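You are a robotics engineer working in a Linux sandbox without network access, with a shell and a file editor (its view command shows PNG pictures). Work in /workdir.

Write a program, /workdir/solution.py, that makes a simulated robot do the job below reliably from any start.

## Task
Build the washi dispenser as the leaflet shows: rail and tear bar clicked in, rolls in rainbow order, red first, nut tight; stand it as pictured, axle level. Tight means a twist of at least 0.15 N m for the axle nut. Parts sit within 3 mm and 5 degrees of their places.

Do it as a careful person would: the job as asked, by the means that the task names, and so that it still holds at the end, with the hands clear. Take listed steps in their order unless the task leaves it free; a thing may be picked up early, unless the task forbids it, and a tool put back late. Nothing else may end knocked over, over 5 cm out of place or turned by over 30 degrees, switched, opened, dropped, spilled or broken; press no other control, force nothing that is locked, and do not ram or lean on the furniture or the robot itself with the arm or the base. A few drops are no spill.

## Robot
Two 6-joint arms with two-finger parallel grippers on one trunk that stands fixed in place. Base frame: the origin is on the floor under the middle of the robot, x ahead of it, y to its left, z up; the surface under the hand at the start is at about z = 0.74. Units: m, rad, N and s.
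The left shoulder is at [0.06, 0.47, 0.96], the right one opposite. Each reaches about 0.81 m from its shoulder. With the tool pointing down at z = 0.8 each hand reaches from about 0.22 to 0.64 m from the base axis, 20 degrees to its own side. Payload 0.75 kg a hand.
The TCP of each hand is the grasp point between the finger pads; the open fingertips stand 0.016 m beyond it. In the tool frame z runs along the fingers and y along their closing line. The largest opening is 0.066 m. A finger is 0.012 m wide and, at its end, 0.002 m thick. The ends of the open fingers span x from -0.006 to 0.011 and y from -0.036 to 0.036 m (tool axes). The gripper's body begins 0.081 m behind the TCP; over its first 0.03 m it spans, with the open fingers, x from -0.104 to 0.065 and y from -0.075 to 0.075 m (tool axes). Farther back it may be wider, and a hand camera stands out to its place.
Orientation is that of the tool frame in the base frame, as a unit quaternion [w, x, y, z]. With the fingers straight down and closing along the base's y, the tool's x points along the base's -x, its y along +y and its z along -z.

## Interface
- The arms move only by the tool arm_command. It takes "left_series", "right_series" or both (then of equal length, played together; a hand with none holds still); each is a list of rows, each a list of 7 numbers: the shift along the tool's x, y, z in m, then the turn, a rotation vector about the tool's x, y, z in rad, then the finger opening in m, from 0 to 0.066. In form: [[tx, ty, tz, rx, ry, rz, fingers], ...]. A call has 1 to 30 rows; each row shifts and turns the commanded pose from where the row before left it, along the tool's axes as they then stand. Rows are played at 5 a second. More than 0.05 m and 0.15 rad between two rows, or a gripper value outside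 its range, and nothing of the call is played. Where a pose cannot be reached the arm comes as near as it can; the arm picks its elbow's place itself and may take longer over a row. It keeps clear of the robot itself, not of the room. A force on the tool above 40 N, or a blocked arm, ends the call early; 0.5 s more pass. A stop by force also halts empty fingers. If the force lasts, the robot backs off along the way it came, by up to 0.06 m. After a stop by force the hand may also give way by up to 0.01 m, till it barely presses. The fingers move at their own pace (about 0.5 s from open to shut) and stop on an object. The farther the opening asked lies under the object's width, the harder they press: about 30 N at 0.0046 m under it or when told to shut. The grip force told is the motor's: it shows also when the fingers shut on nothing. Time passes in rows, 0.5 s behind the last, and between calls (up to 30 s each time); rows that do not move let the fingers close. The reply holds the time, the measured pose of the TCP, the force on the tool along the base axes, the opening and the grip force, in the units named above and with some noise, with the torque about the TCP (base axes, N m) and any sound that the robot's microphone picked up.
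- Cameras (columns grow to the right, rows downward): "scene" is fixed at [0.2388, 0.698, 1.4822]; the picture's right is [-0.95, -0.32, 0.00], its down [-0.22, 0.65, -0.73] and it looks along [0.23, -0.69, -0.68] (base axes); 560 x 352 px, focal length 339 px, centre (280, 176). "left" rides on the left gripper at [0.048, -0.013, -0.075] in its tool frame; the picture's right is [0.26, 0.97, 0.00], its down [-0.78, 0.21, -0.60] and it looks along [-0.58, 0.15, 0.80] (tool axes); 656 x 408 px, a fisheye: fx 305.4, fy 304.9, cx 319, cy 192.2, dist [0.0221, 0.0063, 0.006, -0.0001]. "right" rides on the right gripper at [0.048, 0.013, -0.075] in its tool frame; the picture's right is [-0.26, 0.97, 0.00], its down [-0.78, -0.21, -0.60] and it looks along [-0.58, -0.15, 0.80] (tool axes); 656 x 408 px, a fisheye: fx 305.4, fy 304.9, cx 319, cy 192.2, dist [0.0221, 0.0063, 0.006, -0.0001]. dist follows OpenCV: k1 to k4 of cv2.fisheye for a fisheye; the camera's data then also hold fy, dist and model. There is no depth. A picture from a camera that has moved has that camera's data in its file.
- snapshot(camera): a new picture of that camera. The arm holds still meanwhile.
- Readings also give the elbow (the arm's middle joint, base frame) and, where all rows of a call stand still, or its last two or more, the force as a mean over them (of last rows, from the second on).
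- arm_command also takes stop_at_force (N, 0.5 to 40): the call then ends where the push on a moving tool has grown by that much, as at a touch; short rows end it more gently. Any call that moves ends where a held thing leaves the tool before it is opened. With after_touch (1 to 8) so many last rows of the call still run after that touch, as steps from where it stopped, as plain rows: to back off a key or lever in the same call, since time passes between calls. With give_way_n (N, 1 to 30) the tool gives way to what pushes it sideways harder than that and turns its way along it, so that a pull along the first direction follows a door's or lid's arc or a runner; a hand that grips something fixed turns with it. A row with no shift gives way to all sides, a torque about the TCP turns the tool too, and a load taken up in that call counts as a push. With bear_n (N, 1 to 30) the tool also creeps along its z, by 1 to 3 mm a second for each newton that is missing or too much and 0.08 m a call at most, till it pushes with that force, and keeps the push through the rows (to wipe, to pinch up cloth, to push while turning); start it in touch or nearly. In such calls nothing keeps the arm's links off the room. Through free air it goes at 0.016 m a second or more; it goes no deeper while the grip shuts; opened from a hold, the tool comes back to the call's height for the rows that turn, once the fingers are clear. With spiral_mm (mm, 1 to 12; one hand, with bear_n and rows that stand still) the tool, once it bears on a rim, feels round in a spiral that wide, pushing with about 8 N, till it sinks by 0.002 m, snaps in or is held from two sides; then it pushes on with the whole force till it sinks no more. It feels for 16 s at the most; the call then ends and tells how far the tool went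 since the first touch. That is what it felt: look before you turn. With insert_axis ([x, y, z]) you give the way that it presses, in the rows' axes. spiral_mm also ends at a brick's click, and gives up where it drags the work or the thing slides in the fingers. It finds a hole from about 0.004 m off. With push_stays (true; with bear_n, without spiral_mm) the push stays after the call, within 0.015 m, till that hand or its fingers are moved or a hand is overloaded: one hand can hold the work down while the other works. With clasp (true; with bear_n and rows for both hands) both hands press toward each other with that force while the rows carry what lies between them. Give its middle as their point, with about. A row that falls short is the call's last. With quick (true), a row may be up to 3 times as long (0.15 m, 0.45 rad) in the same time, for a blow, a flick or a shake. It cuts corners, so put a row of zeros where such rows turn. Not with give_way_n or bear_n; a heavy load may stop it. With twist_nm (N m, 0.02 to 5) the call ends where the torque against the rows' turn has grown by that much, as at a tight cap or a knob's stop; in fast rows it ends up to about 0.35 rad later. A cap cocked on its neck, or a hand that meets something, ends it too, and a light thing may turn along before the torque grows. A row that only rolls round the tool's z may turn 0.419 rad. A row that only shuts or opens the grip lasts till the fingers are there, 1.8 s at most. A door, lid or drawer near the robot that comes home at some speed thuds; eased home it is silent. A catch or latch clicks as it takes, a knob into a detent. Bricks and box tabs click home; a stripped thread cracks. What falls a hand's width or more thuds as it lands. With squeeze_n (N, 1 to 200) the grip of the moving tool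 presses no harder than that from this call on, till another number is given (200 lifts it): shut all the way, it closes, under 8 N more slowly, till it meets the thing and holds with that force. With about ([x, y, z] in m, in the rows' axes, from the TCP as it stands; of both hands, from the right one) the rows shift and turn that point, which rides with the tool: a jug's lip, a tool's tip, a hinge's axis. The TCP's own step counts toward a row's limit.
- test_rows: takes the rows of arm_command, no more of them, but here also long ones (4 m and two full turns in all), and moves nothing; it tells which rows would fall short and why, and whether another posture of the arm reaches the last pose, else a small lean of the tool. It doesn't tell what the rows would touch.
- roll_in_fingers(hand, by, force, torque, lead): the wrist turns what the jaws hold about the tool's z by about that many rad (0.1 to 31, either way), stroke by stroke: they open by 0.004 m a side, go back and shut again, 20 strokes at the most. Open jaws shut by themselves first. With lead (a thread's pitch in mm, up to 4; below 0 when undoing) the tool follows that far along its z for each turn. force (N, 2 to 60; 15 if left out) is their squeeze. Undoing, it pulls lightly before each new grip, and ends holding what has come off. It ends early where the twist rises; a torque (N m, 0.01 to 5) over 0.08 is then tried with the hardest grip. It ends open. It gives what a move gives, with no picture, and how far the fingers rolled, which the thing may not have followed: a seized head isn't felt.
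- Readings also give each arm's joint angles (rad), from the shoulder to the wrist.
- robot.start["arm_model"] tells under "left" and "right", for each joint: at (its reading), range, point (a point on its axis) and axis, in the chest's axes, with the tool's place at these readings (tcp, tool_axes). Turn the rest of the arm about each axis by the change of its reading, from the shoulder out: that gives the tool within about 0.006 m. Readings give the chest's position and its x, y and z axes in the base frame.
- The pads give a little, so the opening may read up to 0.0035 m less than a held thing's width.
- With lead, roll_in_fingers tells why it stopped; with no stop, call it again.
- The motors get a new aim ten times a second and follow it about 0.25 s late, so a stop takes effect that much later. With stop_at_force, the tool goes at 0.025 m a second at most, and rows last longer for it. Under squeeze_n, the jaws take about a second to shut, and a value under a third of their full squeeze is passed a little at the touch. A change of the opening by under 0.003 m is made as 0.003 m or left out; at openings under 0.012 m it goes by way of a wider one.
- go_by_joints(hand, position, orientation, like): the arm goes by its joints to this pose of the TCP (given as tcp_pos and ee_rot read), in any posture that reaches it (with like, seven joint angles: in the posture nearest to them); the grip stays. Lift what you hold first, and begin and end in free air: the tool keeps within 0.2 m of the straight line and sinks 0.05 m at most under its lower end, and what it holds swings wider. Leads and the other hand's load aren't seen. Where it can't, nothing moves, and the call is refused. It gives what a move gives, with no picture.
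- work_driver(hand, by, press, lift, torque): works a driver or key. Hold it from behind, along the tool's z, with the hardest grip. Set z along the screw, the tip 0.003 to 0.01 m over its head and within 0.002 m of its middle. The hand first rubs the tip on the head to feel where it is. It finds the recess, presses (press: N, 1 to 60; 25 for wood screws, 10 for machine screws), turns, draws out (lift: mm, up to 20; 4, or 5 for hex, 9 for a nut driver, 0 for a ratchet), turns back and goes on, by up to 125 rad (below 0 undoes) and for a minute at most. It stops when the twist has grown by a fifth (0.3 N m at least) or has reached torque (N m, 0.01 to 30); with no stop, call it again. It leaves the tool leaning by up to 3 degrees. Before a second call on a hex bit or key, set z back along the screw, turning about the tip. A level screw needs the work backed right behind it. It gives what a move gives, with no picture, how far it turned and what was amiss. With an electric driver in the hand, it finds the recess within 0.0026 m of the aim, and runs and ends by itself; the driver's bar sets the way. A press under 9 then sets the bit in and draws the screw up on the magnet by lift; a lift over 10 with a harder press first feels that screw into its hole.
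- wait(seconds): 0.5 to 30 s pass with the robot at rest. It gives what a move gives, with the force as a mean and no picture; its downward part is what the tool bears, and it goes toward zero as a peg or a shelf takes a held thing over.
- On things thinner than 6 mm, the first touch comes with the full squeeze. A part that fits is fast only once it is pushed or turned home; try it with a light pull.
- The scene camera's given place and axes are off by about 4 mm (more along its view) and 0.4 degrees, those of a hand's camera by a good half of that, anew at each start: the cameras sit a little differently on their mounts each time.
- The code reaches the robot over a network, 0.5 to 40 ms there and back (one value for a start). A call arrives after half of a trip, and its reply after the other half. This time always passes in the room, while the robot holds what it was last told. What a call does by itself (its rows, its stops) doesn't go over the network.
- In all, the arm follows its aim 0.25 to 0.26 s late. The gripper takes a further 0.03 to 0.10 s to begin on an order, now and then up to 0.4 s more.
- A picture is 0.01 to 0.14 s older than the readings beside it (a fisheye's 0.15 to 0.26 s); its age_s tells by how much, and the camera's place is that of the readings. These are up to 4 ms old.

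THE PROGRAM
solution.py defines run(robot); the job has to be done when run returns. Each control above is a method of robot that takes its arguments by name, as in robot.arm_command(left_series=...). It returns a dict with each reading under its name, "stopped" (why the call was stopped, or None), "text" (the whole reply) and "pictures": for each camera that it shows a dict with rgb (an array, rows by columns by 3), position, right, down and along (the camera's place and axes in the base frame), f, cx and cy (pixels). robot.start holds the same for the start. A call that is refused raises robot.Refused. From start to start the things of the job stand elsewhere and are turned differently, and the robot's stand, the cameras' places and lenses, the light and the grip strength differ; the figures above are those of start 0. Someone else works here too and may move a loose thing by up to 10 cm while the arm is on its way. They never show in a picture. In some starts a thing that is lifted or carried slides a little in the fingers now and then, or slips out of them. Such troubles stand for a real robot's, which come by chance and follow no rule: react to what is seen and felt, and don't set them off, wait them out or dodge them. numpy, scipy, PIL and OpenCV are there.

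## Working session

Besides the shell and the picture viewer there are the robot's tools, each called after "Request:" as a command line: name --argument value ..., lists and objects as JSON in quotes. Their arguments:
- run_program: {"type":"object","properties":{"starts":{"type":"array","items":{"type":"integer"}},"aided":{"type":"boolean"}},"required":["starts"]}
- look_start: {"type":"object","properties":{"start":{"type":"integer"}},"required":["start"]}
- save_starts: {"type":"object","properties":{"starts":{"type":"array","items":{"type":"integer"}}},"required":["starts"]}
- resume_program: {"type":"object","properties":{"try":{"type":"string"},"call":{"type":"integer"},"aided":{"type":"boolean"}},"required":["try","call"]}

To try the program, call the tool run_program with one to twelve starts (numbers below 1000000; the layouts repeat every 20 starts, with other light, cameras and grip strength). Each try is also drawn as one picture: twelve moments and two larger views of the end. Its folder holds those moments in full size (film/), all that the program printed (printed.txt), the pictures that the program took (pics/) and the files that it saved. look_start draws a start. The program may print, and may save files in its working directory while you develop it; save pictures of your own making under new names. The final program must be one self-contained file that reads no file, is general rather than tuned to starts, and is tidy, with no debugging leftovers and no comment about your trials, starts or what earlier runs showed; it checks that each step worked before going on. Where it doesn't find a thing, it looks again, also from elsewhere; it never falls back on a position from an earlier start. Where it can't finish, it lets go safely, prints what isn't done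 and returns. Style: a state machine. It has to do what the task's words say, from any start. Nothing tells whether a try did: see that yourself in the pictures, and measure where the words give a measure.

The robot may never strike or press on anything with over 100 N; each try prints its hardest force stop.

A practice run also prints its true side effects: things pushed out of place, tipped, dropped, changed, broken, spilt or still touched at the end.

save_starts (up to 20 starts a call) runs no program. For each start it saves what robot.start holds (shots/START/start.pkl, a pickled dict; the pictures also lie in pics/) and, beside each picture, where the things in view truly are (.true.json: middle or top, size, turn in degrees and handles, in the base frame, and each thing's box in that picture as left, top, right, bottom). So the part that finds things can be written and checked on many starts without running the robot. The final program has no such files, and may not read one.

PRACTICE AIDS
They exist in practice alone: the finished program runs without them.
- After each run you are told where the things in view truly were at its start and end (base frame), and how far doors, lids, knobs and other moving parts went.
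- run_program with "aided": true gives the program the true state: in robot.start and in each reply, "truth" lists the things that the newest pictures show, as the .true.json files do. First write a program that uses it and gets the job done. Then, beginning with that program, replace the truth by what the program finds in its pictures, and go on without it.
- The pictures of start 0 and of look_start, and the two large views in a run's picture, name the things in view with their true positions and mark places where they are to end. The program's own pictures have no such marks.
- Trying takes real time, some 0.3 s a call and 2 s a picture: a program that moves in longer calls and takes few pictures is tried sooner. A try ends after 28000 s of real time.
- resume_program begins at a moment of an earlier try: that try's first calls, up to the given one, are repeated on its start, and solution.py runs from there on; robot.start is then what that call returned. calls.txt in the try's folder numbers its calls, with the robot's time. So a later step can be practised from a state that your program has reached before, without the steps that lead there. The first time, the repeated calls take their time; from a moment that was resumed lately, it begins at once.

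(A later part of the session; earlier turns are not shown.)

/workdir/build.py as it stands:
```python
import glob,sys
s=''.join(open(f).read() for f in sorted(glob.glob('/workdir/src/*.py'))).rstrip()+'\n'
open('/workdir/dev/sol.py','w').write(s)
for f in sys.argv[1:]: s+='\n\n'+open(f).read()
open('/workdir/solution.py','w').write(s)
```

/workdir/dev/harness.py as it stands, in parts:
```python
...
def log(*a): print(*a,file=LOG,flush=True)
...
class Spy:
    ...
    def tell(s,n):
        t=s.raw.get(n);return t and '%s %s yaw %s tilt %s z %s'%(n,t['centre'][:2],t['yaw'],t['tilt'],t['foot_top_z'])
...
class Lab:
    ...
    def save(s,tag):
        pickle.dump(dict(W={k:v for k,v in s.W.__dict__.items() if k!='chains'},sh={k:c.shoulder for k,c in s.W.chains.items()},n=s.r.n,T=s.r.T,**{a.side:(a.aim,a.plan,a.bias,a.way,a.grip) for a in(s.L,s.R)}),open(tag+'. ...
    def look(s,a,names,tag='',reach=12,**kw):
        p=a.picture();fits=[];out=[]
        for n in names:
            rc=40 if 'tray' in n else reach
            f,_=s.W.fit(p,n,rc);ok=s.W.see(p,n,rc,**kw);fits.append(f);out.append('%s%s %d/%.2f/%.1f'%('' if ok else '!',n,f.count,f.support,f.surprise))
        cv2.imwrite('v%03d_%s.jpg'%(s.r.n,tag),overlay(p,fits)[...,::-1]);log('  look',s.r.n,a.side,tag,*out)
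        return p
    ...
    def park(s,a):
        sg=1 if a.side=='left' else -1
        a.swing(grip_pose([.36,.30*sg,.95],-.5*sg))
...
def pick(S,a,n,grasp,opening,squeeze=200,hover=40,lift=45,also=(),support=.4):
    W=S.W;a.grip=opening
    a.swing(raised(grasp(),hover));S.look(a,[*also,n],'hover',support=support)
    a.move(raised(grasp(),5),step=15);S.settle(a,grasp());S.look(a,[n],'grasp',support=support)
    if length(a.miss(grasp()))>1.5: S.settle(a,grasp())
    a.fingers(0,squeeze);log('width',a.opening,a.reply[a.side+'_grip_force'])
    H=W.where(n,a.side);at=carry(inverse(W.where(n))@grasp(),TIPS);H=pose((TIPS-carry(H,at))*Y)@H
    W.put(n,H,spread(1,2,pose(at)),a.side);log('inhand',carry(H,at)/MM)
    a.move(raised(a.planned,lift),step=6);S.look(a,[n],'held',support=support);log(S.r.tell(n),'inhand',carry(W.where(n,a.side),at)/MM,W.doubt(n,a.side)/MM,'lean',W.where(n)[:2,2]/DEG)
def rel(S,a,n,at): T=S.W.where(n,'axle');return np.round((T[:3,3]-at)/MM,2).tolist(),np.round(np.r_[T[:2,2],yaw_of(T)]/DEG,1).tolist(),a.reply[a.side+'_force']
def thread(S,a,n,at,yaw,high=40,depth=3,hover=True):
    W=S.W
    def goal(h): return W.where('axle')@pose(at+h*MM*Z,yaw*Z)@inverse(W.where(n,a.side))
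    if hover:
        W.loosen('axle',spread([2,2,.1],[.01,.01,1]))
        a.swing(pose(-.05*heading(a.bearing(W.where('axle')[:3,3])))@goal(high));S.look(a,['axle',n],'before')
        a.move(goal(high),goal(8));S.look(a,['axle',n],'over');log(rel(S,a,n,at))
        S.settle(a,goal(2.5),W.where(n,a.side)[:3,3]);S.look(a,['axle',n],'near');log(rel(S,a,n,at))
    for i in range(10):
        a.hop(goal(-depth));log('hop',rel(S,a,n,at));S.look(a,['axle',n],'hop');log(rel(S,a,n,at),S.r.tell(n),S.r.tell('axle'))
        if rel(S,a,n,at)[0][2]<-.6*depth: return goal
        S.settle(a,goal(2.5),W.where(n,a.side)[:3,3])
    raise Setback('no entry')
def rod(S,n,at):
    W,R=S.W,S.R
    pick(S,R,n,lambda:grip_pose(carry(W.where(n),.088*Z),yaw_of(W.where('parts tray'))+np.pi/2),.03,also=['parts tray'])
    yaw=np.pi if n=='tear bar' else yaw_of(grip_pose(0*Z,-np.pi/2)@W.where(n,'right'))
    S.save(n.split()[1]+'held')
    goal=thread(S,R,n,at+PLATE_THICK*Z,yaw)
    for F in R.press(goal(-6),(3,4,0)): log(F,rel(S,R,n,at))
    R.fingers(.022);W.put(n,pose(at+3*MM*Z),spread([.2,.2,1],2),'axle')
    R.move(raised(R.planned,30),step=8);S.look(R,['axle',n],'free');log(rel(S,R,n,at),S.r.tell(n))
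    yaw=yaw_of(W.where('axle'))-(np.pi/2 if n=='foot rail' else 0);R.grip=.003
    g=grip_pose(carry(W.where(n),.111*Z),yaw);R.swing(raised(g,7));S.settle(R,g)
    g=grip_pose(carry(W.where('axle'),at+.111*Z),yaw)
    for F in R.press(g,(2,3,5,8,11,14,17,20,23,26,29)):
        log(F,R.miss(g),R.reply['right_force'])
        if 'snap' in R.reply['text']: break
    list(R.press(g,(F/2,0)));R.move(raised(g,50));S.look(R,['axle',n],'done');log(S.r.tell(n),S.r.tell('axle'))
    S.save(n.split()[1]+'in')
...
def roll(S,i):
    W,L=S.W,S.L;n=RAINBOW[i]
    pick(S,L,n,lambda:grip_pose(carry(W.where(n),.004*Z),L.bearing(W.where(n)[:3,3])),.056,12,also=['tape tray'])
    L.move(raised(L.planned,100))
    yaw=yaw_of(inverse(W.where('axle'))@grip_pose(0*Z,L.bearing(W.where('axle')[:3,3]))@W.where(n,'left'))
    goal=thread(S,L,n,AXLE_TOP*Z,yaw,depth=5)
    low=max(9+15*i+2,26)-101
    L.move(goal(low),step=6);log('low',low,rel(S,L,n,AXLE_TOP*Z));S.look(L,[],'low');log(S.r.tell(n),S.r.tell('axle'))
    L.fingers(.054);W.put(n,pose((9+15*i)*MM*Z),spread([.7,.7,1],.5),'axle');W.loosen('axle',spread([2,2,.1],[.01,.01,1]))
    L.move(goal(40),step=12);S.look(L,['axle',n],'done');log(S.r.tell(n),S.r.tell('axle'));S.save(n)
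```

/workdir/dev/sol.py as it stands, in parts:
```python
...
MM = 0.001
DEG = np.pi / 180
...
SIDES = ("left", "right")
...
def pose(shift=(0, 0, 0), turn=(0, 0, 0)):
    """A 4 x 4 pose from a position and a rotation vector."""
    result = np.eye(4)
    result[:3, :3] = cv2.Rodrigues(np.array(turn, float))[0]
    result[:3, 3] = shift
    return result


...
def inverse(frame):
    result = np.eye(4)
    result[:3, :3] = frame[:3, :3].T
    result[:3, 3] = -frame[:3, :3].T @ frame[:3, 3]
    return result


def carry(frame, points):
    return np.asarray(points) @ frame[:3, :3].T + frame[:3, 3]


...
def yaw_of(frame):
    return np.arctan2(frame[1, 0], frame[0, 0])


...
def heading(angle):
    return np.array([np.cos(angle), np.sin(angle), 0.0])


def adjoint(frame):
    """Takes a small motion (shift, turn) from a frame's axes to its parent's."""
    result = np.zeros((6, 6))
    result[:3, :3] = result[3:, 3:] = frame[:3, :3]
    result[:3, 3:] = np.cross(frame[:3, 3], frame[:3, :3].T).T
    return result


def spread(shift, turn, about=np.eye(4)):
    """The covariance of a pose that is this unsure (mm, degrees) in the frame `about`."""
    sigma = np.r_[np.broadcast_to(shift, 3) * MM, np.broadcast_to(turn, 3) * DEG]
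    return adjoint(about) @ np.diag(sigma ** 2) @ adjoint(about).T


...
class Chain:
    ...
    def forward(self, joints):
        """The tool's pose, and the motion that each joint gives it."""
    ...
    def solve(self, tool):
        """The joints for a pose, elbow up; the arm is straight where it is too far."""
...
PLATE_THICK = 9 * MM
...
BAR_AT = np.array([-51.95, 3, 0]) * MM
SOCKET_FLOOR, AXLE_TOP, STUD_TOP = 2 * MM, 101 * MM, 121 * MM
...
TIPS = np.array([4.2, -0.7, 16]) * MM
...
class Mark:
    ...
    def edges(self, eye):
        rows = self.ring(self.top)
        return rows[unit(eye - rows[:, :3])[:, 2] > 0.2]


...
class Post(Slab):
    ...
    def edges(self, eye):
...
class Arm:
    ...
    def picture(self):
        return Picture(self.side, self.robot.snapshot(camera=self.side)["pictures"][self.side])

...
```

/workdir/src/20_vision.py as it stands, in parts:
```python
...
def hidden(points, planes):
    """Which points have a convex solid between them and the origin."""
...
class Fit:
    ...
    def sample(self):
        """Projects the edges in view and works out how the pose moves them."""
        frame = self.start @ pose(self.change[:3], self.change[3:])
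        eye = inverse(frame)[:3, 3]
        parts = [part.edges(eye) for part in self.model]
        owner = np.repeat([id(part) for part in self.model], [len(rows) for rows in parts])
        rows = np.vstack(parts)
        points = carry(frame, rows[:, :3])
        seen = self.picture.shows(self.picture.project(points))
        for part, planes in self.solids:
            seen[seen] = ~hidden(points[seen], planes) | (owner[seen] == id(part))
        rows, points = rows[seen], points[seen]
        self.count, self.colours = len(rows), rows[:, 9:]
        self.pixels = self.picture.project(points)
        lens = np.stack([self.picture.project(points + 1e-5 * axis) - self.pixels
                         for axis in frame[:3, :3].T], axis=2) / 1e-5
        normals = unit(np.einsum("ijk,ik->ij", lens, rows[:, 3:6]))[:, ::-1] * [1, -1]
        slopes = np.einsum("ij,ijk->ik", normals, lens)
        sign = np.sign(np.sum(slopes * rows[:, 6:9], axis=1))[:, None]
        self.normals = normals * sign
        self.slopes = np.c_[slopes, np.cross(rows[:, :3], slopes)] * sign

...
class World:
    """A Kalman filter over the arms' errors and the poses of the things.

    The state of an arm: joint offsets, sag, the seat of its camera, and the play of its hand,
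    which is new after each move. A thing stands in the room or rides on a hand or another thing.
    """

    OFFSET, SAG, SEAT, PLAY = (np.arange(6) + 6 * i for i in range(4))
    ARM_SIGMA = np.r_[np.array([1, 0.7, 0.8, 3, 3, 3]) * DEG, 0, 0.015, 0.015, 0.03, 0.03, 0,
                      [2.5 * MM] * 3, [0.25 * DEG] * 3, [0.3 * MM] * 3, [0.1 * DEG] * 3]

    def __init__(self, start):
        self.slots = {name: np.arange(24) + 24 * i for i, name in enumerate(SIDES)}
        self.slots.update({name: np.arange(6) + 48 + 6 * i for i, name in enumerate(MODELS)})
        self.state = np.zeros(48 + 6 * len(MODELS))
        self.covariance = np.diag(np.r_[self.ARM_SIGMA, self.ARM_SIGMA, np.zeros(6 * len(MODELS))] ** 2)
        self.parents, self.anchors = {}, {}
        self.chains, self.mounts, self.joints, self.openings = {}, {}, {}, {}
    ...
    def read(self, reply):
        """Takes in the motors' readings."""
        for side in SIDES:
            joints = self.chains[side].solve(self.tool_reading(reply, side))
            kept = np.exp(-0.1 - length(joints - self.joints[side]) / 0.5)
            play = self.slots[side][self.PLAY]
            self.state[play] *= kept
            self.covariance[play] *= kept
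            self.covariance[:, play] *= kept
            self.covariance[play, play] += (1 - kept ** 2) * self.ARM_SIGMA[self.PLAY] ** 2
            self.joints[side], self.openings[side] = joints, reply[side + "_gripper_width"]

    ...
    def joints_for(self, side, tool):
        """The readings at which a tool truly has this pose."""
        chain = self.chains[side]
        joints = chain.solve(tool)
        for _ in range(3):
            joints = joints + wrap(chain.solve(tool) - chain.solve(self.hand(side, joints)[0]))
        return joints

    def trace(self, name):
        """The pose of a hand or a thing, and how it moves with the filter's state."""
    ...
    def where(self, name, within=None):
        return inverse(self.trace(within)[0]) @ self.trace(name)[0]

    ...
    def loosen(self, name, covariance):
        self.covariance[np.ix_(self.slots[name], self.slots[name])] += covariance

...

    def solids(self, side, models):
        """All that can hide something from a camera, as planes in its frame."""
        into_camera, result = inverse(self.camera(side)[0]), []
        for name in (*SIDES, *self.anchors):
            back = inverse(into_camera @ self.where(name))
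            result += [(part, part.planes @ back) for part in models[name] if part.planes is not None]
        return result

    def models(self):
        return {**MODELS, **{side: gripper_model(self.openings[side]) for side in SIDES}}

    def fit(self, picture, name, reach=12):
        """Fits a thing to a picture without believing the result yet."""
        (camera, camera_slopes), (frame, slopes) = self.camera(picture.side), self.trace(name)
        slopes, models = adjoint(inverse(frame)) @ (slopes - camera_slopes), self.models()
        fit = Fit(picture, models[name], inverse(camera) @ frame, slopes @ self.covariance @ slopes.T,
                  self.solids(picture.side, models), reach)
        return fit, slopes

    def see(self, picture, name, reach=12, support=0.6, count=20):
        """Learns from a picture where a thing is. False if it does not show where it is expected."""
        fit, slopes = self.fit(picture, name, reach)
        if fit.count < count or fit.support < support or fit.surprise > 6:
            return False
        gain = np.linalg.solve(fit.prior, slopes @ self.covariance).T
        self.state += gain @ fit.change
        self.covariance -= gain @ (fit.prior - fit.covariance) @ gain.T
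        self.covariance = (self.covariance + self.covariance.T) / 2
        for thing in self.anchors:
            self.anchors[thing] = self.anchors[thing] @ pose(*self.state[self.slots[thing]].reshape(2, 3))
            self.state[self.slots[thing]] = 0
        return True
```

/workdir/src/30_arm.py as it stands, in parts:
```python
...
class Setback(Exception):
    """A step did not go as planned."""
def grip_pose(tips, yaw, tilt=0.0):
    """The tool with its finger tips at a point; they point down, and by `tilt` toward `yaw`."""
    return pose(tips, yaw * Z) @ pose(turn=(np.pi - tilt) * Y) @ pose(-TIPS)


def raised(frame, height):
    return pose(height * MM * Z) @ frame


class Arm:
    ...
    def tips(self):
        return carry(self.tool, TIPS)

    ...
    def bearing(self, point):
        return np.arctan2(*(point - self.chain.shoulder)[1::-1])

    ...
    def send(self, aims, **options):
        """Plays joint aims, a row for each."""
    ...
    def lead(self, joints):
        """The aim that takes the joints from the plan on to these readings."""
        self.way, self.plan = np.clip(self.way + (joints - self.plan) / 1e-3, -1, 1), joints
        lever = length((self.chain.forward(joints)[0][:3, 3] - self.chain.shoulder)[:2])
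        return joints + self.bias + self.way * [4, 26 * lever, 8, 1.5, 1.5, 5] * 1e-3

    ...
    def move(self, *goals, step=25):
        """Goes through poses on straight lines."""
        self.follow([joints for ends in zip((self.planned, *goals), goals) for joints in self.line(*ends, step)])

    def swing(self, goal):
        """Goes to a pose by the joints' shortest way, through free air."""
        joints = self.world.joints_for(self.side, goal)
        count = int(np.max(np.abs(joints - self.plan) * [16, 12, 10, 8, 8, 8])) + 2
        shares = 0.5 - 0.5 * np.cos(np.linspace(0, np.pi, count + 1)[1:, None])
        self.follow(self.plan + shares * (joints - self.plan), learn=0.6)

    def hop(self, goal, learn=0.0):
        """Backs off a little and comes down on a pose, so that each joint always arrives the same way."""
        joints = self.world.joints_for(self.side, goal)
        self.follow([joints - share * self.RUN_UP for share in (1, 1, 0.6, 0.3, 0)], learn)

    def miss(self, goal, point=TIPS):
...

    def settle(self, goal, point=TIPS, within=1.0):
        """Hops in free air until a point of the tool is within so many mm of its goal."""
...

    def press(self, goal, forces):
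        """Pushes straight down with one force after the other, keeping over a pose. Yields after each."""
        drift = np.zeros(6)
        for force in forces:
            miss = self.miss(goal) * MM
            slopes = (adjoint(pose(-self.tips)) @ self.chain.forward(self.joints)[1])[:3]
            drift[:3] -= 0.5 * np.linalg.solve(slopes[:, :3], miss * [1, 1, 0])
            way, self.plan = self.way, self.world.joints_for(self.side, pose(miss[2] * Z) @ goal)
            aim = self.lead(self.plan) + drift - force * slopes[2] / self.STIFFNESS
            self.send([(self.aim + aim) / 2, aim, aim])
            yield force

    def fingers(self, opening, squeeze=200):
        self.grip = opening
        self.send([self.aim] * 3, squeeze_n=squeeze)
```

View /workdir/view/a.png

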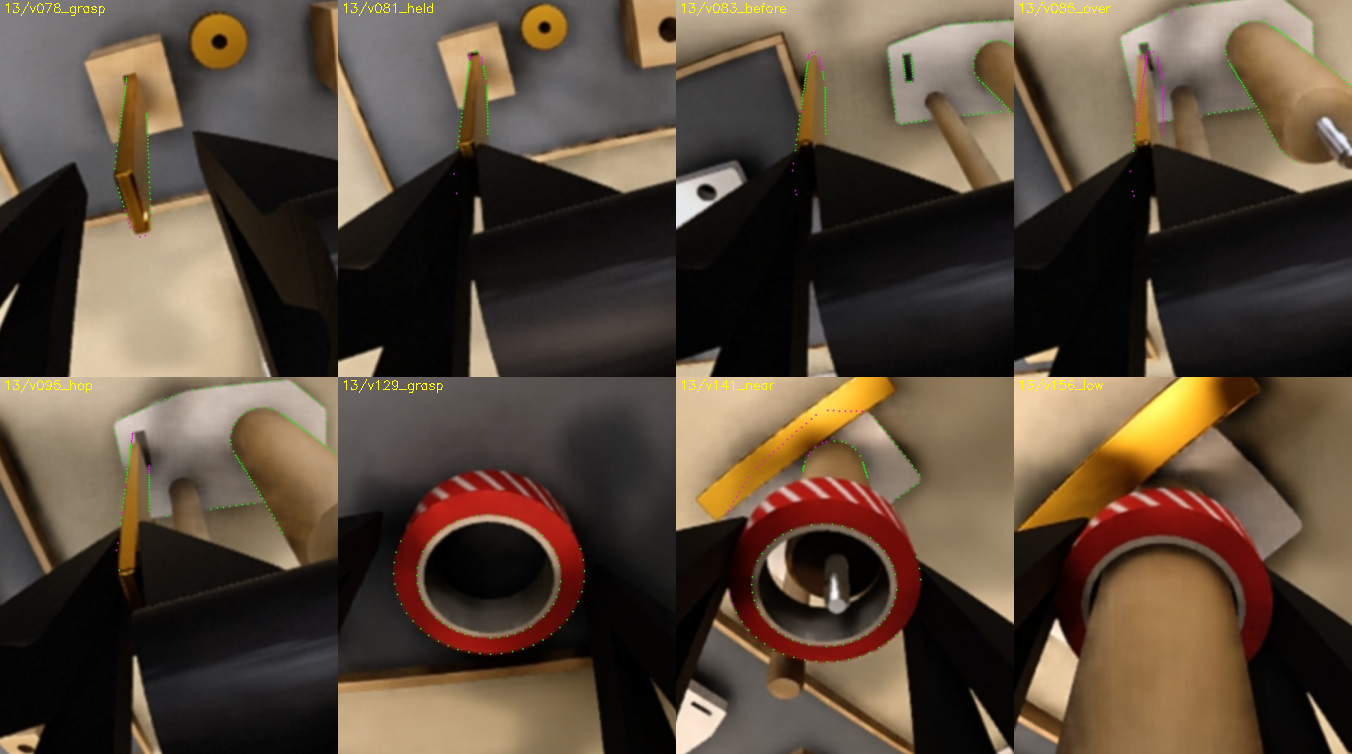

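```bash
cd /workdir && python3 - <<'E'
s=open('/workdir/src/20_vision.py').read()
s=s.replace("""        parts = [part.edges(eye) for part in self.model]
        owner = np.repeat([id(part) for part in self.model], [len(rows) for rows in parts])
""","""        parts = [part.edges(eye) for part in self.model]
        owner = np.repeat(np.arange(len(parts)), [len(rows) for rows in parts])
""").replace("""        for part, planes in self.solids:
            seen[seen] = ~hidden(points[seen], planes) | (owner[seen] == id(part))
""","""        for planes in self.solids:
            seen[seen] = ~hidden(points[seen], planes)
        for i, part in enumerate(self.model):
            if part.planes is not None:
                seen[seen] = ~hidden(points[seen], part.planes @ inverse(frame)) | (owner[seen] == i)
""").replace("""    def solids(self, side, models):
        \"\"\"All that can hide something from a camera, as planes in its frame.\"\"\"""","""    def solids(self, side, models, thing):
        \"\"\"All else that can hide a thing from a camera, as planes in its frame.\"\"\"""").replace("""            result += [(part, part.planes @ back) for part in models[name] if part.planes is not None]""","""            result += [part.planes @ back for part in models[name] if part.planes is not None and name != thing]""").replace("self.solids(picture.side, models), reach","self.solids(picture.side, models, name), reach")
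open('/workdir/src/20_vision.py','w').write(s)
E
cat > dev/e4.py <<'E'
def main(robot):
    r=Spy(robot);log(robot.start['right_tcp_pos'],robot.start['right_force'])
    for i in range(12):
        o=r.arm_command(right_series=[[0,0,-.005,0,0,0,0]]);r.snapshot(camera='right')
        log(o['right_tcp_pos'],o['right_force'],o['right_gripper_width'],r.tell('tear bar'))
E
python3 build.py dev/harness.py dev/e4.py
```

```text
(no output)
```

Request:
resume_program --try "014_start13" --call 79 --aided true

```text
start 13: the program ran to its end; ended at 130 s after 24 calls; force stops 0; side effects: wd bar is still touched; picture: runs/015_start13/film.png
truly, at the start (base frame, m): dispenser axle middle [0.342, -0.051, 0.8], turned -35.0 degrees; red striped washi roll middle [0.529, 0.199, 0.753], turned -175.0 degrees; orange striped washi roll middle [0.315, 0.161, 0.753], turned 168.0 degrees; yellow striped washi roll middle [0.531, 0.119, 0.753], turned -53.0 degrees; green striped washi roll middle [0.34, 0.265, 0.753], turned 59.0 degrees; blue striped washi roll middle [0.434, 0.316, 0.753], turned -22.0 degrees; purple striped washi roll middle [0.394, 0.152, 0.753], turned 155.0 degrees; end plate middle [0.389, -0.232, 0.762], turned -91.0 degrees; tear bar middle [0.507, -0.32, 0.8], turned -91.0 degrees; foot rail middle [0.51, -0.221, 0.8], turned -91.0 degrees; axle nut middle [0.498, -0.283, 0.751], turned -132.0 degrees; tape tray middle [0.433, 0.223, 0.745], turned -96.0 degrees; dispenser parts tray middle [0.438, -0.269, 0.755], turned -91.0 degrees
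truly, at the end (base frame, m): dispenser axle middle [0.349, -0.04, 0.8], turned 84.0 degrees; red striped washi roll middle [0.529, 0.199, 0.753], turned -175.0 degrees; orange striped washi roll middle [0.315, 0.161, 0.753], turned 168.0 degrees; yellow striped washi roll middle [0.531, 0.119, 0.753], turned -53.0 degrees; green striped washi roll middle [0.34, 0.265, 0.753], turned 59.0 degrees; blue striped washi roll middle [0.434, 0.316, 0.753], turned -22.0 degrees; purple striped washi roll middle [0.394, 0.152, 0.753], turned 155.0 degrees; end plate middle [0.386, -0.231, 0.762], turned -92.0 degrees; tear bar middle [0.503, -0.318, 0.84], turned -91.0 degrees; foot rail middle [0.363, -0.064, 0.796], turned -95.0 degrees; axle nut middle [0.494, -0.283, 0.751], turned -133.0 degrees; dispenser parts tray middle [0.435, -0.269, 0.755], turned -92.0 degrees; tape tray middle [0.433, 0.223, 0.745], turned -96.0 degrees; dispenser leaflet middle [0.729, -0.081, 0.873], turned -89.0 degrees; folded teal t-shirt middle [0.63, -0.705, 0.771], turned -89.0 degrees; folded teal t-shirt middle [0.64, -0.701, 0.75], turned -91.0 degrees
```

```bash
cd /workdir; cut -c1-230 runs/015*/log.txt
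```

```text
[0.5113, -0.3211, 0.8486] [-2.9, -1.8, 2.1]
[0.5097, -0.3216, 0.8486] [-2.7, -2.4, -0.4] 0.0031 tear bar [0.505, -0.32] yaw -91.0 tilt 1 z [0.746, 0.854]
[0.5083, -0.322, 0.8496] [-1.9, -0.8, -1.4] 0.0031 tear bar [0.504, -0.32] yaw -91.0 tilt 1 z [0.747, 0.855]
[0.507, -0.3219, 0.852] [-3.0, -2.3, -3.0] 0.0041 tear bar [0.503, -0.32] yaw -92.0 tilt 1 z [0.746, 0.854]
[0.507, -0.322, 0.853] [-0.1, -1.4, -4.8] 0.0031 tear bar [0.503, -0.32] yaw -91.0 tilt 1 z [0.747, 0.855]
[0.5068, -0.3221, 0.8573] [1.7, -1.7, -4.7] 0.0031 tear bar [0.502, -0.32] yaw -91.0 tilt 1 z [0.751, 0.859]
[0.5071, -0.3218, 0.862] [0.1, -0.5, -5.0] 0.0031 tear bar [0.503, -0.32] yaw -91.0 tilt 1 z [0.756, 0.864]
[0.507, -0.3216, 0.8672] [1.0, -0.9, -4.6] 0.0031 tear bar [0.503, -0.32] yaw -91.0 tilt 1 z [0.761, 0.87]
[0.5073, -0.3215, 0.8721] [0.1, -0.8, -4.6] 0.0031 tear bar [0.503, -0.32] yaw -91.0 tilt 1 z [0.766, 0.874]
[0.508, -0.3208, 0.8767] [0.2, -1.2, -3.9] 0.0031 tear bar [0.503, -0.319] yaw -91.0 tilt 1 z [0.771, 0.879]
[0.5076, -0.3209, 0.8826] [1.0, 0.8, -3.7] 0.0031 tear bar [0.503, -0.319] yaw -91.0 tilt 1 z [0.777, 0.885]
[0.5089, -0.3202, 0.8867] [-1.0, -0.2, -5.0] 0.0031 tear bar [0.504, -0.318] yaw -91.0 tilt 1 z [0.781, 0.889]
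[0.5081, -0.3202, 0.8916] [-0.7, 0.1, -4.4] 0.0031 tear bar [0.503, -0.318] yaw -91.0 tilt 1 z [0.785, 0.894]
```

```bash
cd /workdir && python3 - <<'E'
s=open('/workdir/src/20_vision.py').read()
i=s.index("        gain = np.linalg.solve(fit.prior, slopes @ self.covariance).T")
s=s[:i]+'''        self.learn(slopes, fit.prior, fit.change, fit.covariance)
        return True

    def touch(self, name, other, height):
        """Learns that the foot of a thing is at this height in another's frame."""
        (frame, slopes), (base, base_slopes) = self.trace(name), self.trace(other)
        slopes = (adjoint(pose(-frame[:3, 3])) @ (slopes - base_slopes))[2:3]
        prior, noise = slopes @ self.covariance @ slopes.T, (0.15 * MM) ** 2
        gain = prior / (prior + noise)
        self.learn(slopes, prior, gain[0] * (height - (inverse(base) @ frame)[2, 3]), gain * noise)

    def learn(self, slopes, prior, change, posterior):
        """Passes on to the whole state what was learnt about some function of it."""
        gain = np.linalg.solve(prior, slopes @ self.covariance).T
        self.state += gain @ change
        self.covariance -= gain @ (prior - posterior) @ gain.T
        self.covariance = (self.covariance + self.covariance.T) / 2
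        for thing in self.anchors:
            self.anchors[thing] = self.anchors[thing] @ pose(*self.state[self.slots[thing]].reshape(2, 3))
            self.state[self.slots[thing]] = 0


'''
open('/workdir/src/20_vision.py','w').write(s)
s=open('/workdir/src/30_arm.py').read()
s=s.replace('''    def fingers(self''','''    def feel(self, goal, travel):
        """Sinks under a light push until the hand comes to rest, by so many mm at most."""
        start = last = self.tips[2]
        for _ in self.press(goal, [3.5] * 20):
            if last - self.tips[2] < 0.4 * MM:
                return
            last = self.tips[2]
            if start - last > travel * MM:
                break
        raise Setback(f"the {self.side} hand touches nothing")

    def fingers(self''').replace("way, self.plan = self.way, self.world","self.plan = self.world")
open('/workdir/src/30_arm.py','w').write(s)
s=open('/workdir/dev/harness.py').read()
s=s.replace("a.move(raised(a.planned,lift),step=6);S.look","a.move(raised(a.planned,lift),step=6)\n    if n in('foot rail','tear bar'): return\n    S.look")
s=s.replace(".088*Z),yaw_of(W.where('parts tray'))+np.pi/2),.03,also",".084*Z),yaw_of(W.where('parts tray'))+np.pi/2),.03,lift=58,also")
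s=s.replace("""    goal=thread(S,R,n,at+PLATE_THICK*Z,yaw)
""","""    def spot(h): return W.where('axle')@pose([-.038,.006,PLATE_THICK+h*MM],yaw*Z)@inverse(W.where(n,'right'))
    W.loosen('axle',spread([2,2,.1],[.01,.01,1]))
    R.swing(pose(-.06*heading(R.bearing(W.where('axle')[:3,3])))@spot(55));S.look(R,['axle'],'before')
    R.move(spot(55),spot(22));k=S.r.n;R.feel(spot(0),30);log('felt',S.r.n-k,R.miss(spot(0)),R.reply['right_force'])
    W.loosen(n,spread([0,0,10],0));S.look(R,['axle'],'touch');W.touch(n,'axle',PLATE_THICK);S.look(R,[n],'touch',support=.4)
    def goal(h): return W.where('axle')@pose(at+(9+h)*MM*Z,yaw*Z)@inverse(W.where(n,'right'))
    R.move(raised(R.planned,7),goal(7),step=8)
    S.settle(R,goal(2.5),W.where(n,'right')[:3,3]);S.look(R,['axle',n],'near');log(rel(S,R,n,at+PLATE_THICK*Z))
    goal=thread(S,R,n,at+PLATE_THICK*Z,yaw,hover=False)
""")
s=s.replace("        if 'snap' in R.reply['text']: break","        if 'snap' in R.reply['text'] or R.miss(g)[2]<-5: break")
s+='''
def plate(S):
    W,R=S.W,S.R;n='end plate'
    W.loosen(n,spread([3,3,.1],[.01,.01,2]))
    pick(S,R,n,lambda:grip_pose(carry(W.where(n),[-.018,-.003,-.003]),yaw_of(W.where(n))),.066,lift=30)
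    R.move(raised(R.planned,100));S.save('plateheld')
    goal=thread(S,R,n,STUD_TOP*Z,0,high=25);S.save('stud')
    R.move(goal(-9),step=3);S.look(R,['axle',n,'foot rail'],'p2');log(rel(S,R,n,STUD_TOP*Z),S.r.tell(n),S.r.tell('axle'))
    R.move(goal(-15),step=3);S.look(R,['axle',n,'foot rail'],'p3');log(rel(S,R,n,STUD_TOP*Z),S.r.tell(n),S.r.tell('axle'))
    R.move(goal(-22),step=3);S.look(R,['axle',n,'foot rail'],'p4');log(rel(S,R,n,STUD_TOP*Z),S.r.tell(n),S.r.tell('axle'));S.save('platedown')
'''
open('/workdir/dev/harness.py','w').write(s)
E
cat > dev/e2.py <<'E'
def main(robot):
    S=Lab(robot,'014_start13/railin.pkl');W,L,R=S.W,S.L,S.R
    rod(S,'tear bar',BAR_AT);S.park(R)
    for i in range(6): roll(S,i)
    S.park(L);S.save('rolls');plate(S)
E
python3 build.py dev/harness.py dev/e2.py
```

```text
(no output)
```

Request:
resume_program --try "014_start13" --call 72 --aided true

```text
start 13: the program ran to its end; ended at 206 s after 69 calls; force stops 0; side effects: wd bar is still touched; wd bar does not stay where it was left; picture: runs/016_start13/film.png
truly, at the start (base frame, m): dispenser axle middle [0.342, -0.051, 0.8], turned -35.0 degrees; red striped washi roll middle [0.529, 0.199, 0.753], turned -175.0 degrees; orange striped washi roll middle [0.315, 0.161, 0.753], turned 168.0 degrees; yellow striped washi roll middle [0.531, 0.119, 0.753], turned -53.0 degrees; green striped washi roll middle [0.34, 0.265, 0.753], turned 59.0 degrees; blue striped washi roll middle [0.434, 0.316, 0.753], turned -22.0 degrees; purple striped washi roll middle [0.394, 0.152, 0.753], turned 155.0 degrees; end plate middle [0.389, -0.232, 0.762], turned -91.0 degrees; tear bar middle [0.507, -0.32, 0.8], turned -91.0 degrees; foot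 rail middle [0.51, -0.221, 0.8], turned -91.0 degrees; axle nut middle [0.498, -0.283, 0.751], turned -132.0 degrees; tape tray middle [0.433, 0.223, 0.745], turned -96.0 degrees; dispenser parts tray middle [0.438, -0.269, 0.755], turned -91.0 degrees
truly, at the end (base frame, m): dispenser axle middle [0.349, -0.04, 0.8], turned 84.0 degrees; red striped washi roll middle [0.529, 0.199, 0.753], turned -175.0 degrees; orange striped washi roll middle [0.315, 0.161, 0.753], turned 168.0 degrees; yellow striped washi roll middle [0.531, 0.119, 0.753], turned -53.0 degrees; green striped washi roll middle [0.34, 0.265, 0.753], turned 59.0 degrees; blue striped washi roll middle [0.434, 0.316, 0.753], turned -22.0 degrees; purple striped washi roll middle [0.394, 0.152, 0.753], turned 155.0 degrees; end plate middle [0.389, -0.232, 0.762], turned -92.0 degrees; tear bar middle [0.339, -0.075, 0.807], turned -94.0 degrees; foot rail middle [0.363, -0.063, 0.796], turned -95.0 degrees; axle nut middle [0.498, -0.283, 0.751], turned -133.0 degrees; tape tray middle [0.433, 0.223, 0.745], turned -96.0 degrees; dispenser parts tray middle [0.438, -0.269, 0.755], turned -92.0 degrees; dispenser leaflet middle [0.729, -0.081, 0.873], turned -89.0 degrees
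EXC
```

```bash
cd /workdir; wc -l runs/016*/log.txt; cut -c1-200 runs/016*/log.txt | head -80
```

```text
66 runs/016_start13/log.txt
  look 74 right hover parts tray 48/1.00/1.9 tear bar 66/0.85/1.7
  settle [-0.7  2.4  5.8] -> [-0.6  0.5 -0.1] 3 None
  look 79 right grasp tear bar 66/0.98/1.3
width 0.0031 26.3
inhand [ 3.7 -0.7 15.9]
CHECKPOINT barheld 81
  look 83 right before axle 161/0.98/0.9
felt 2 [ 0.2 -1.4 16.3] [-2.4, -2.4, 9.0]
  look 87 right touch axle 146/0.99/2.0
  look 88 right touch tear bar 67/0.79/0.5
  settle [ 0.7 -1.2  4. ] -> [ 0.  -0.1  0.6] 7 None
  look 97 right near axle 131/0.98/0.9 !tear bar 67/0.16/1.6
([-0.14, 0.1, 3.06], [0.1, -0.2, 179.9], [1.0, 0.6, 1.7])
hop ([2.07, -2.01, 0.1], [-0.3, 0.3, 179.7], [0.7, 0.2, 8.1])
  look 99 right hop axle 134/0.99/1.9 tear bar 67/0.94/1.1
([1.89, -1.84, 0.1], [-0.3, 0.3, 179.8], [0.7, 0.2, 8.1]) tear bar [0.34, -0.074] yaw -94.0 tilt 1 z [0.749, 0.857] axle [0.349, -0.04] yaw 84.0 tilt 0 z [0.74, 0.861]
  settle [ 2.   1.7 -2.4] -> [ 0.3  0.6 -0.1] 6 None
hop ([2.59, -1.06, 0.06], [-0.7, 0.2, 179.7], [0.9, 0.4, 6.0])
  look 107 right hop axle 132/0.99/1.1 tear bar 67/0.94/1.7
([2.66, -1.06, 0.03], [-0.6, 0.2, 179.7], [0.9, 0.4, 6.0]) tear bar [0.34, -0.073] yaw -94.0 tilt 1 z [0.749, 0.857] axle [0.349, -0.04] yaw 84.0 tilt 0 z [0.74, 0.861]
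  settle [ 1.3  2.6 -2.5] -> [0.2 0.9 1.1] 4 None
hop ([1.31, -0.37, 0.02], [-0.3, 0.1, 179.9], [-0.5, -1.7, 6.1])
  look 113 right hop axle 131/0.99/1.2 !tear bar 67/0.27/0.6
([0.98, -0.32, -0.01], [-0.2, 0.1, 179.9], [-0.5, -1.7, 6.1]) tear bar [0.339, -0.074] yaw -93.0 tilt 1 z [0.749, 0.857] axle [0.349, -0.04] yaw 84.0 tilt 0 z [0.74, 0.861]
  settle [ 0.4  0.9 -2.5] -> [-0.2 -0.4 -1.2] 2 None
hop ([2.6, -0.8, 0.15], [-0.5, 0.1, -180.0], [2.4, 2.0, 6.5])
  look 117 right hop axle 132/0.98/0.9 !tear bar 67/0.28/0.7
([2.52, -0.77, 0.07], [-0.4, 0.1, -180.0], [2.4, 2.0, 6.5]) tear bar [0.339, -0.072] yaw -93.0 tilt 1 z [0.749, 0.857] axle [0.349, -0.04] yaw 84.0 tilt 0 z [0.74, 0.861]
  settle [ 1.   2.4 -2.4] -> [-0.4 -0.  -0.6] 1 None
hop ([1.3, -0.35, -0.04], [-0.2, 0.1, 179.9], [-0.8, -1.1, 5.5])
  look 120 right hop axle 131/0.99/1.7 !tear bar 67/0.25/0.6
([1.37, 0.03, -0.05], [-0.3, 0.0, 179.9], [-0.8, -1.1, 5.5]) tear bar [0.339, -0.073] yaw -93.0 tilt 1 z [0.749, 0.857] axle [0.349, -0.04] yaw 84.0 tilt 0 z [0.74, 0.861]
  settle [ 0.1  1.4 -2.6] -> [ 0.1 -0.2 -0.2] 1 None
hop ([0.98, -0.93, 0.06], [-0.3, 0.2, 179.8], [-0.7, -3.0, 5.9])
  look 123 right hop axle 132/0.99/0.3 !tear bar 67/0.21/0.4
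([0.99, -0.92, 0.02], [-0.3, 0.1, 179.8], [-0.7, -3.0, 5.9]) tear bar [0.34, -0.073] yaw -94.0 tilt 2 z [0.749, 0.857] axle [0.349, -0.04] yaw 84.0 tilt 0 z [0.74, 0.861]
  settle [ 1.   0.9 -2.5] -> [ 0.4  0.5 -0. ] 1 None
hop ([2.62, -1.16, -0.28], [-0.6, 0.2, 179.9], [3.7, 4.5, 8.2])
  look 126 right hop axle 136/1.00/0.8 tear bar 67/0.94/0.5
([2.68, -1.21, -0.2], [-0.6, 0.1, -180.0], [3.7, 4.5, 8.2]) tear bar [0.34, -0.073] yaw -93.0 tilt 1 z [0.749, 0.857] axle [0.349, -0.04] yaw 84.0 tilt 0 z [0.74, 0.861]
  settle [ 1.4  2.6 -2.7] -> [ 0.8 -0.5 -0.1] 2 None
hop ([1.59, -1.98, -0.05], [-0.5, 0.2, -179.5], [-1.5, -4.4, 5.2])
  look 130 right hop axle 136/0.99/3.3 tear bar 66/0.94/0.5
([2.56, -1.98, -0.0], [-0.6, 0.1, -179.5], [-1.5, -4.4, 5.2]) tear bar [0.34, -0.074] yaw -93.0 tilt 1 z [0.749, 0.857] axle [0.349, -0.04] yaw 84.0 tilt 0 z [0.74, 0.861]
  settle [ 2.2  2.4 -2.5] -> [-0.  -0.6 -1. ] 1 None
hop ([1.24, -1.26, 0.11], [-0.3, 0.2, -180.0], [-1.0, -3.4, 4.8])
  look 133 right hop axle 130/0.98/3.2 !tear bar 66/0.33/0.6
([0.54, -0.96, -0.03], [-0.2, 0.1, -180.0], [-1.0, -3.4, 4.8]) tear bar [0.339, -0.074] yaw -93.0 tilt 1 z [0.749, 0.857] axle [0.349, -0.04] yaw 84.0 tilt 0 z [0.74, 0.861]
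  settle [ 1.   0.5 -2.5] -> [-0.8  0.5 -0. ] 2 None
hop ([1.46, -1.82, -0.09], [-0.3, 0.3, 179.9], [-2.9, -5.3, 5.1])
  look 137 right hop axle 136/1.00/3.9 tear bar 66/0.83/0.9
([2.57, -1.88, -0.08], [-0.5, 0.2, 179.9], [-2.9, -5.3, 5.1]) tear bar [0.34, -0.073] yaw -94.0 tilt 2 z [0.749, 0.857] axle [0.349, -0.04] yaw 84.0 tilt 0 z [0.74, 0.861]
  settle [ 2.1  2.4 -2.6] -> [ 1.  -0.   1.1] 4 None
Traceback (most recent call last):
  File "solution.py", line 856, in run
    try: main(robot)
         ~~~~^^^^^^^
  File "solution.py", line 943, in main
    rod(S,'tear bar',BAR_AT);S.park(R)
    ~~~^^^^^^^^^^^^^^^^^^^^^
  File "solution.py", line 897, in rod
    goal=thread(S,R,n,at+PLATE_THICK*Z,yaw,hover=False)
  File "solution.py", line 883, in thread
    raise Setback('no entry')
<run_path>.Setback: no entry
```

```bash
cd /workdir && python3 - <<'E'
s=open('/workdir/src/30_arm.py').read()
i=s.index("    def press(self");j=s.index("    def feel(self")
s=s[:i]+'''    def slopes(self):
        """How the finger tips move with each joint."""
        return (adjoint(pose(-self.tips)) @ self.chain.forward(self.joints)[1])[:3]

    def pushing(self, goal, force):
        """The aim that keeps the tool over a pose, as high as it is, and pushes straight down."""
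        joints = self.world.joints_for(self.side, raised(goal, self.miss(goal)[2]))
        return joints, -force * self.slopes()[2] / self.STIFFNESS

    def press(self, goal, forces):
        """Pushes straight down with one force after the other, keeping over a pose. Yields after each."""
        drift = np.zeros(6)
        for force in forces:
            drift[:3] -= 0.5 * np.linalg.solve(self.slopes()[:, :3], self.miss(goal) * [MM, MM, 0])
            self.plan, push = self.pushing(goal, force)
            aim = self.lead(self.plan) + drift + push
            self.send([(self.aim + aim) / 2, aim, aim])
            yield force

    def rub(self, goal, radius, force):
        """Feels round a pose in a spiral of so many mm, out and back, while pushing down."""
        self.plan, aims = self.pushing(self.planned, 0)[0], []
        for i, share in enumerate([*np.linspace(0, 1, 22), 0.7, 0.4, 0, 0]):
            joints, push = self.pushing(pose(share * radius * MM * heading(0.9 * i)) @ goal, force)
            aims.append(self.lead(joints) + push)
        self.send(aims)

'''+s[j:]
open('/workdir/src/30_arm.py','w').write(s)
s=open('/workdir/src/20_vision.py').read()
s=s.replace("[0.3 * MM] * 3, [0.1 * DEG] * 3]","[0.5 * MM] * 3, [0.15 * DEG] * 3]").replace("np.exp(-0.1 - length","np.exp(-0.3 - length")
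open('/workdir/src/20_vision.py','w').write(s)
s=open('/workdir/dev/harness.py').read()
s=s.replace("            rc=40 if 'tray' in n else reach\n","            rc=40 if 'tray' in n else reach\n            if s.W.parents[n] in SIDES: s.W.loosen(n,spread(.3,.7,inverse(s.W.where(n,s.W.parents[n]))@pose(TIPS)))\n")
i=s.index("        S.settle(a,goal(2.5),W.where(n,a.side)[:3,3]);S.look(a,['axle',n],'near')");j=s.index("    raise Setback('no entry')")
s=s[:i]+'''        S.settle(a,goal(2.5),W.where(n,a.side)[:3,3],within=1.4);S.look(a,['axle',n],'near');log(rel(S,a,n,at))
    a.hop(goal(0));log('hop',rel(S,a,n,at))
    for F in a.press(goal(0),[force]): log('press',rel(S,a,n,at))
    for i in range(6):
        S.look(a,['axle',n],'hop');log(rel(S,a,n,at),S.r.tell(n),S.r.tell('axle'))
        if rel(S,a,n,at)[0][2]<-depth: return goal
        a.rub(goal(0),1.5,force);log('rub',rel(S,a,n,at))
'''+s[j:]
s=s.replace("high=40,depth=3,hover=True","high=40,depth=2,hover=True,force=2.5").replace("yaw,depth=5)","yaw,depth=3.5)").replace("S.settle(R,goal(2.5),W.where(n,'right')[:3,3])","S.settle(R,goal(2.5),W.where(n,'right')[:3,3],within=1.5)")
s=s.replace("R.feel(spot(0),30)","S.save('spot');R.feel(spot(0),30)")
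open('/workdir/dev/harness.py','w').write(s)
E
python3 build.py dev/harness.py dev/e2.py
```

```text
(no output)
```

Request:
resume_program --try "014_start13" --call 72 --aided true

```text
start 13: the program ran to its end; ended at 517 s after 251 calls; force stops 0; side effects: wd end is still touched; picture: runs/017_start13/film.png
truly, at the start (base frame, m): dispenser axle middle [0.342, -0.051, 0.8], turned -35.0 degrees; red striped washi roll middle [0.529, 0.199, 0.753], turned -175.0 degrees; orange striped washi roll middle [0.315, 0.161, 0.753], turned 168.0 degrees; yellow striped washi roll middle [0.531, 0.119, 0.753], turned -53.0 degrees; green striped washi roll middle [0.34, 0.265, 0.753], turned 59.0 degrees; blue striped washi roll middle [0.434, 0.316, 0.753], turned -22.0 degrees; purple striped washi roll middle [0.394, 0.152, 0.753], turned 155.0 degrees; end plate middle [0.389, -0.232, 0.762], turned -91.0 degrees; tear bar middle [0.507, -0.32, 0.8], turned -91.0 degrees; foot rail middle [0.51, -0.221, 0.8], turned -91.0 degrees; axle nut middle [0.498, -0.283, 0.751], turned -132.0 degrees; tape tray middle [0.433, 0.223, 0.745], turned -96.0 degrees; dispenser parts tray middle [0.438, -0.269, 0.755], turned -91.0 degrees
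truly, at the end (base frame, m): dispenser axle middle [0.35, -0.035, 0.8], turned 86.0 degrees; red striped washi roll middle [0.348, -0.019, 0.756], turned 158.0 degrees; orange striped washi roll middle [0.348, -0.02, 0.771], turned 164.0 degrees; yellow striped washi roll middle [0.348, -0.019, 0.786], turned -76.0 degrees; green striped washi roll middle [0.348, -0.02, 0.801], turned 42.0 degrees; blue striped washi roll middle [0.347, -0.019, 0.816], turned -59.0 degrees; purple striped washi roll middle [0.348, -0.019, 0.831], turned 139.0 degrees; end plate middle [0.349, -0.038, 0.859], turned 88.0 degrees; tear bar middle [0.341, -0.071, 0.796], turned -92.0 degrees; foot rail middle [0.365, -0.058, 0.796], turned -92.0 degrees; axle nut middle [0.498, -0.283, 0.751], turned -133.0 degrees; tape tray middle [0.433, 0.223, 0.745], turned -96.0 degrees; dispenser parts tray middle [0.438, -0.269, 0.755], turned -92.0 degrees; dispenser leaflet middle [0.729, -0.081, 0.873], turned -89.0 degrees
EXC
```

```bash
cd /workdir; wc -l runs/017*/log.txt; cut -c1-200 runs/017*/log.txt | sed -n '8,85p'
```

```text
222 runs/017_start13/log.txt
CHECKPOINT spot 83
felt 5 [ 0.8  1.9 -0.5] [1.2, 1.5, 10.0]
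  look 89 right touch axle 140/0.99/2.4
  look 90 right touch tear bar 59/0.88/0.7
  settle [1.6 0.2 3.8] -> [ 0.4 -0.1 -1.1] 2 None
  look 94 right near axle 121/0.97/0.7 tear bar 60/0.90/1.7
([1.75, -0.3, 1.16], [-1.0, -0.1, -179.7], [0.5, 1.2, 1.3])
hop ([0.07, -0.8, -0.04], [-0.1, 0.2, 179.7], [1.1, 0.8, 2.5])
press ([-2.85, 1.27, -4.33], [0.6, -0.2, 179.7], [-1.4, -1.2, 0.8])
  look 97 right hop axle 124/0.96/5.4 tear bar 45/1.00/0.3
([-0.16, -0.01, -4.63], [0.4, -0.0, 179.8], [-1.4, -1.2, 0.8]) tear bar [0.338, -0.077] yaw -94.0 tilt 0 z [0.744, 0.852] axle [0.348, -0.042] yaw 84.0 tilt 0 z [0.74, 0.861]
3 ([0.37, -0.11, 3.46], [0.1, 0.1, 179.7], [2.8, 4.5, 8.0])
4 ([0.06, 0.03, 3.65], [0.1, 0.1, 179.7], [1.7, 1.3, 9.0])
0 ([-0.58, 0.4, 3.8], [0.2, -0.1, 179.7], [0.3, -0.8, 4.4])
  look 103 right free axle 135/0.99/3.1 tear bar 80/0.90/1.0
([-0.05, 0.01, 2.73], [-0.1, -0.3, -1.7], [-0.4, -0.3, -3.5]) tear bar [0.338, -0.078] yaw -95.0 tilt 0 z [0.743, 0.851]
  settle [1.8 0.4 9.8] -> [ 0.1  0.3 -0.6] 2 None
2 [-0.8  0.6  0.5] [0.9, 0.3, 5.9]
3 [-1.2  0.4  0.5] [1.4, 1.2, 7.0]
5 [-1.1  0.6  0.4] [-0.4, -1.7, 9.4]
8 [-1.7  0.8  0.2] [-1.3, -0.8, 11.7]
   #111 arm_command ['heard: snap'] None
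11 [-0.5  0.9 -0.5] [1.1, 2.7, 15.3]
  look 115 right done axle 77/0.99/1.5 tear bar 80/0.66/1.2
tear bar [0.338, -0.077] yaw -95.0 tilt 0 z [0.742, 0.85] axle [0.348, -0.042] yaw 84.0 tilt 0 z [0.74, 0.861]
CHECKPOINT barin 115
  look 118 left hover tape tray 42/1.00/0.7 red 74/1.00/1.4
  settle [-2.3 -0.5  3.4] -> [ 0.5  0.  -0.8] 3 None
  look 123 left grasp red 73/1.00/0.6
width 0.043 10.0
inhand [ 3.4 -0.7 13.1]
  look 126 left held red 68/0.99/0.5
red [0.531, 0.2] yaw -174.0 tilt 0 z [0.794, 0.809] inhand [ 3.1 -0.6 13.3] [ 0.2  0.1  0.4  7.1  6.7 37. ] lean [0.2 0.1]
  look 129 left before !axle 0/0.00/0.0 red 68/0.96/0.1
  look 131 left over axle 90/0.99/1.4 red 68/0.96/0.2
([0.09, -3.19, 4.96], [-0.3, 0.1, 70.5], [1.5, -3.3, 1.5])
  settle [ 3.2 -0.2  2.5] -> [ 0.3 -0.2  1.5] 3 None
  look 135 left near axle 84/1.00/0.8 red 68/0.96/0.1
([-0.47, -0.52, 4.29], [0.3, 0.4, 70.7], [-0.3, 0.2, 2.2])
hop ([0.48, 0.72, -1.46], [-0.2, -0.1, 70.2], [-3.1, 5.0, 1.3])
press ([1.63, 1.25, -7.85], [-0.2, -0.6, 70.2], [-3.5, 6.2, 0.1])
  look 138 left hop axle 65/0.91/2.9 red 68/0.94/0.2
([0.73, 0.43, -7.63], [-0.2, -0.6, 70.0], [-3.5, 6.2, 0.1]) red [0.345, -0.023] yaw 156.0 tilt 1 z [0.834, 0.85] axle [0.347, -0.04] yaw 85.0 tilt 0 z [0.74, 0.861]
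low -75 ([-0.07, -1.76, -73.6], [0.1, 0.0, 70.5], [0.6, -0.5, 2.2])
  look 140 left low
red [0.347, -0.025] yaw 156.0 tilt 0 z [0.769, 0.784] axle [0.348, -0.041] yaw 84.0 tilt 0 z [0.74, 0.861]
  look 144 left done axle 118/0.69/1.6 red 37/1.00/0.6
red [0.347, -0.024] yaw 156.0 tilt 0 z [0.749, 0.764] axle [0.348, -0.041] yaw 84.0 tilt 0 z [0.74, 0.861]
CHECKPOINT red 144
  look 146 left hover tape tray 52/1.00/0.9 orange 75/1.00/0.8
  settle [ 1.5 -0.8  7.3] -> [-0.   0.2  0.3] 5 None
  look 153 left grasp orange 73/1.00/1.4
width 0.0427 9.6
inhand [ 3.6 -0.7 15.8]
  look 156 left held orange 66/0.95/0.3
orange [0.316, 0.161] yaw 168.0 tilt 1 z [0.79, 0.806] inhand [ 3.5 -0.5 16. ] [ 0.2  0.1  0.4  7.7  7.5 37. ] lean [-0.5 -0.1]
  look 159 left before !axle 0/0.00/0.0 orange 63/0.94/0.4
  look 161 left over axle 54/1.00/0.8 orange 63/0.95/0.2
([-1.46, 1.63, 4.65], [-0.3, -0.2, 73.8], [1.2, -1.3, 1.5])
  settle [-1.7 -1.3  2.1] -> [-0.2  0.3 -0.6] 3 None
  look 165 left near axle 58/0.98/1.5 orange 63/0.95/0.3
([-0.4, -0.21, 2.17], [0.3, 0.3, 73.7], [-1.6, 1.0, 1.5])
hop ([1.21, -0.99, -0.45], [0.1, 0.2, 73.8], [0.6, -1.7, 1.8])
press ([1.8, -0.56, -3.33], [-0.1, 0.0, 73.8], [-2.6, 3.1, 2.1])
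  look 168 left hop axle 48/1.00/1.2 orange 63/0.95/0.1
([1.33, -0.41, -3.22], [-0.1, 0.1, 73.7], [-2.6, 3.1, 2.1]) orange [0.347, -0.022] yaw 162.0 tilt 0 z [0.839, 0.854] axle [0.348, -0.04] yaw 84.0 tilt 0 z [0.74, 0.861]
rub ([1.25, -0.05, -5.13], [-0.2, -0.1, 73.9], [-5.4, 8.9, 0.4])
  look 170 left hop axle 47/0.96/2.7 orange 63/0.95/0.0
([0.36, 0.22, -4.98], [-0.1, -0.1, 73.8], [-5.4, 8.9, 0.4]) orange [0.347, -0.022] yaw 163.0 tilt 0 z [0.837, 0.852] axle [0.349, -0.039] yaw 85.0 tilt 0 z [0.74, 0.861]
low -75 ([-0.15, -1.47, -74.82], [-0.1, -0.0, 73.8], [0.6, -0.2, 1.8])
  look 172 left low
orange [0.348, -0.024] yaw 163.0 tilt 0 z [0.767, 0.782] axle [0.349, -0.039] yaw 85.0 tilt 0 z [0.74, 0.861]
  look 176 left done axle 96/0.65/2.5 orange 35/1.00/1.1
orange [0.348, -0.025] yaw 164.0 tilt 0 z [0.764, 0.779] axle [0.349, -0.04] yaw 86.0 tilt 0 z [0.74, 0.861]
CHECKPOINT orange 176
  look 178 left hover tape tray 35/1.00/0.9 yellow 75/1.00/1.3
  settle [-0.3  2.3  4.1] -> [ 0.3 -0.7  1. ] 3 None
  look 183 left grasp yellow 73/1.00/0.5
```

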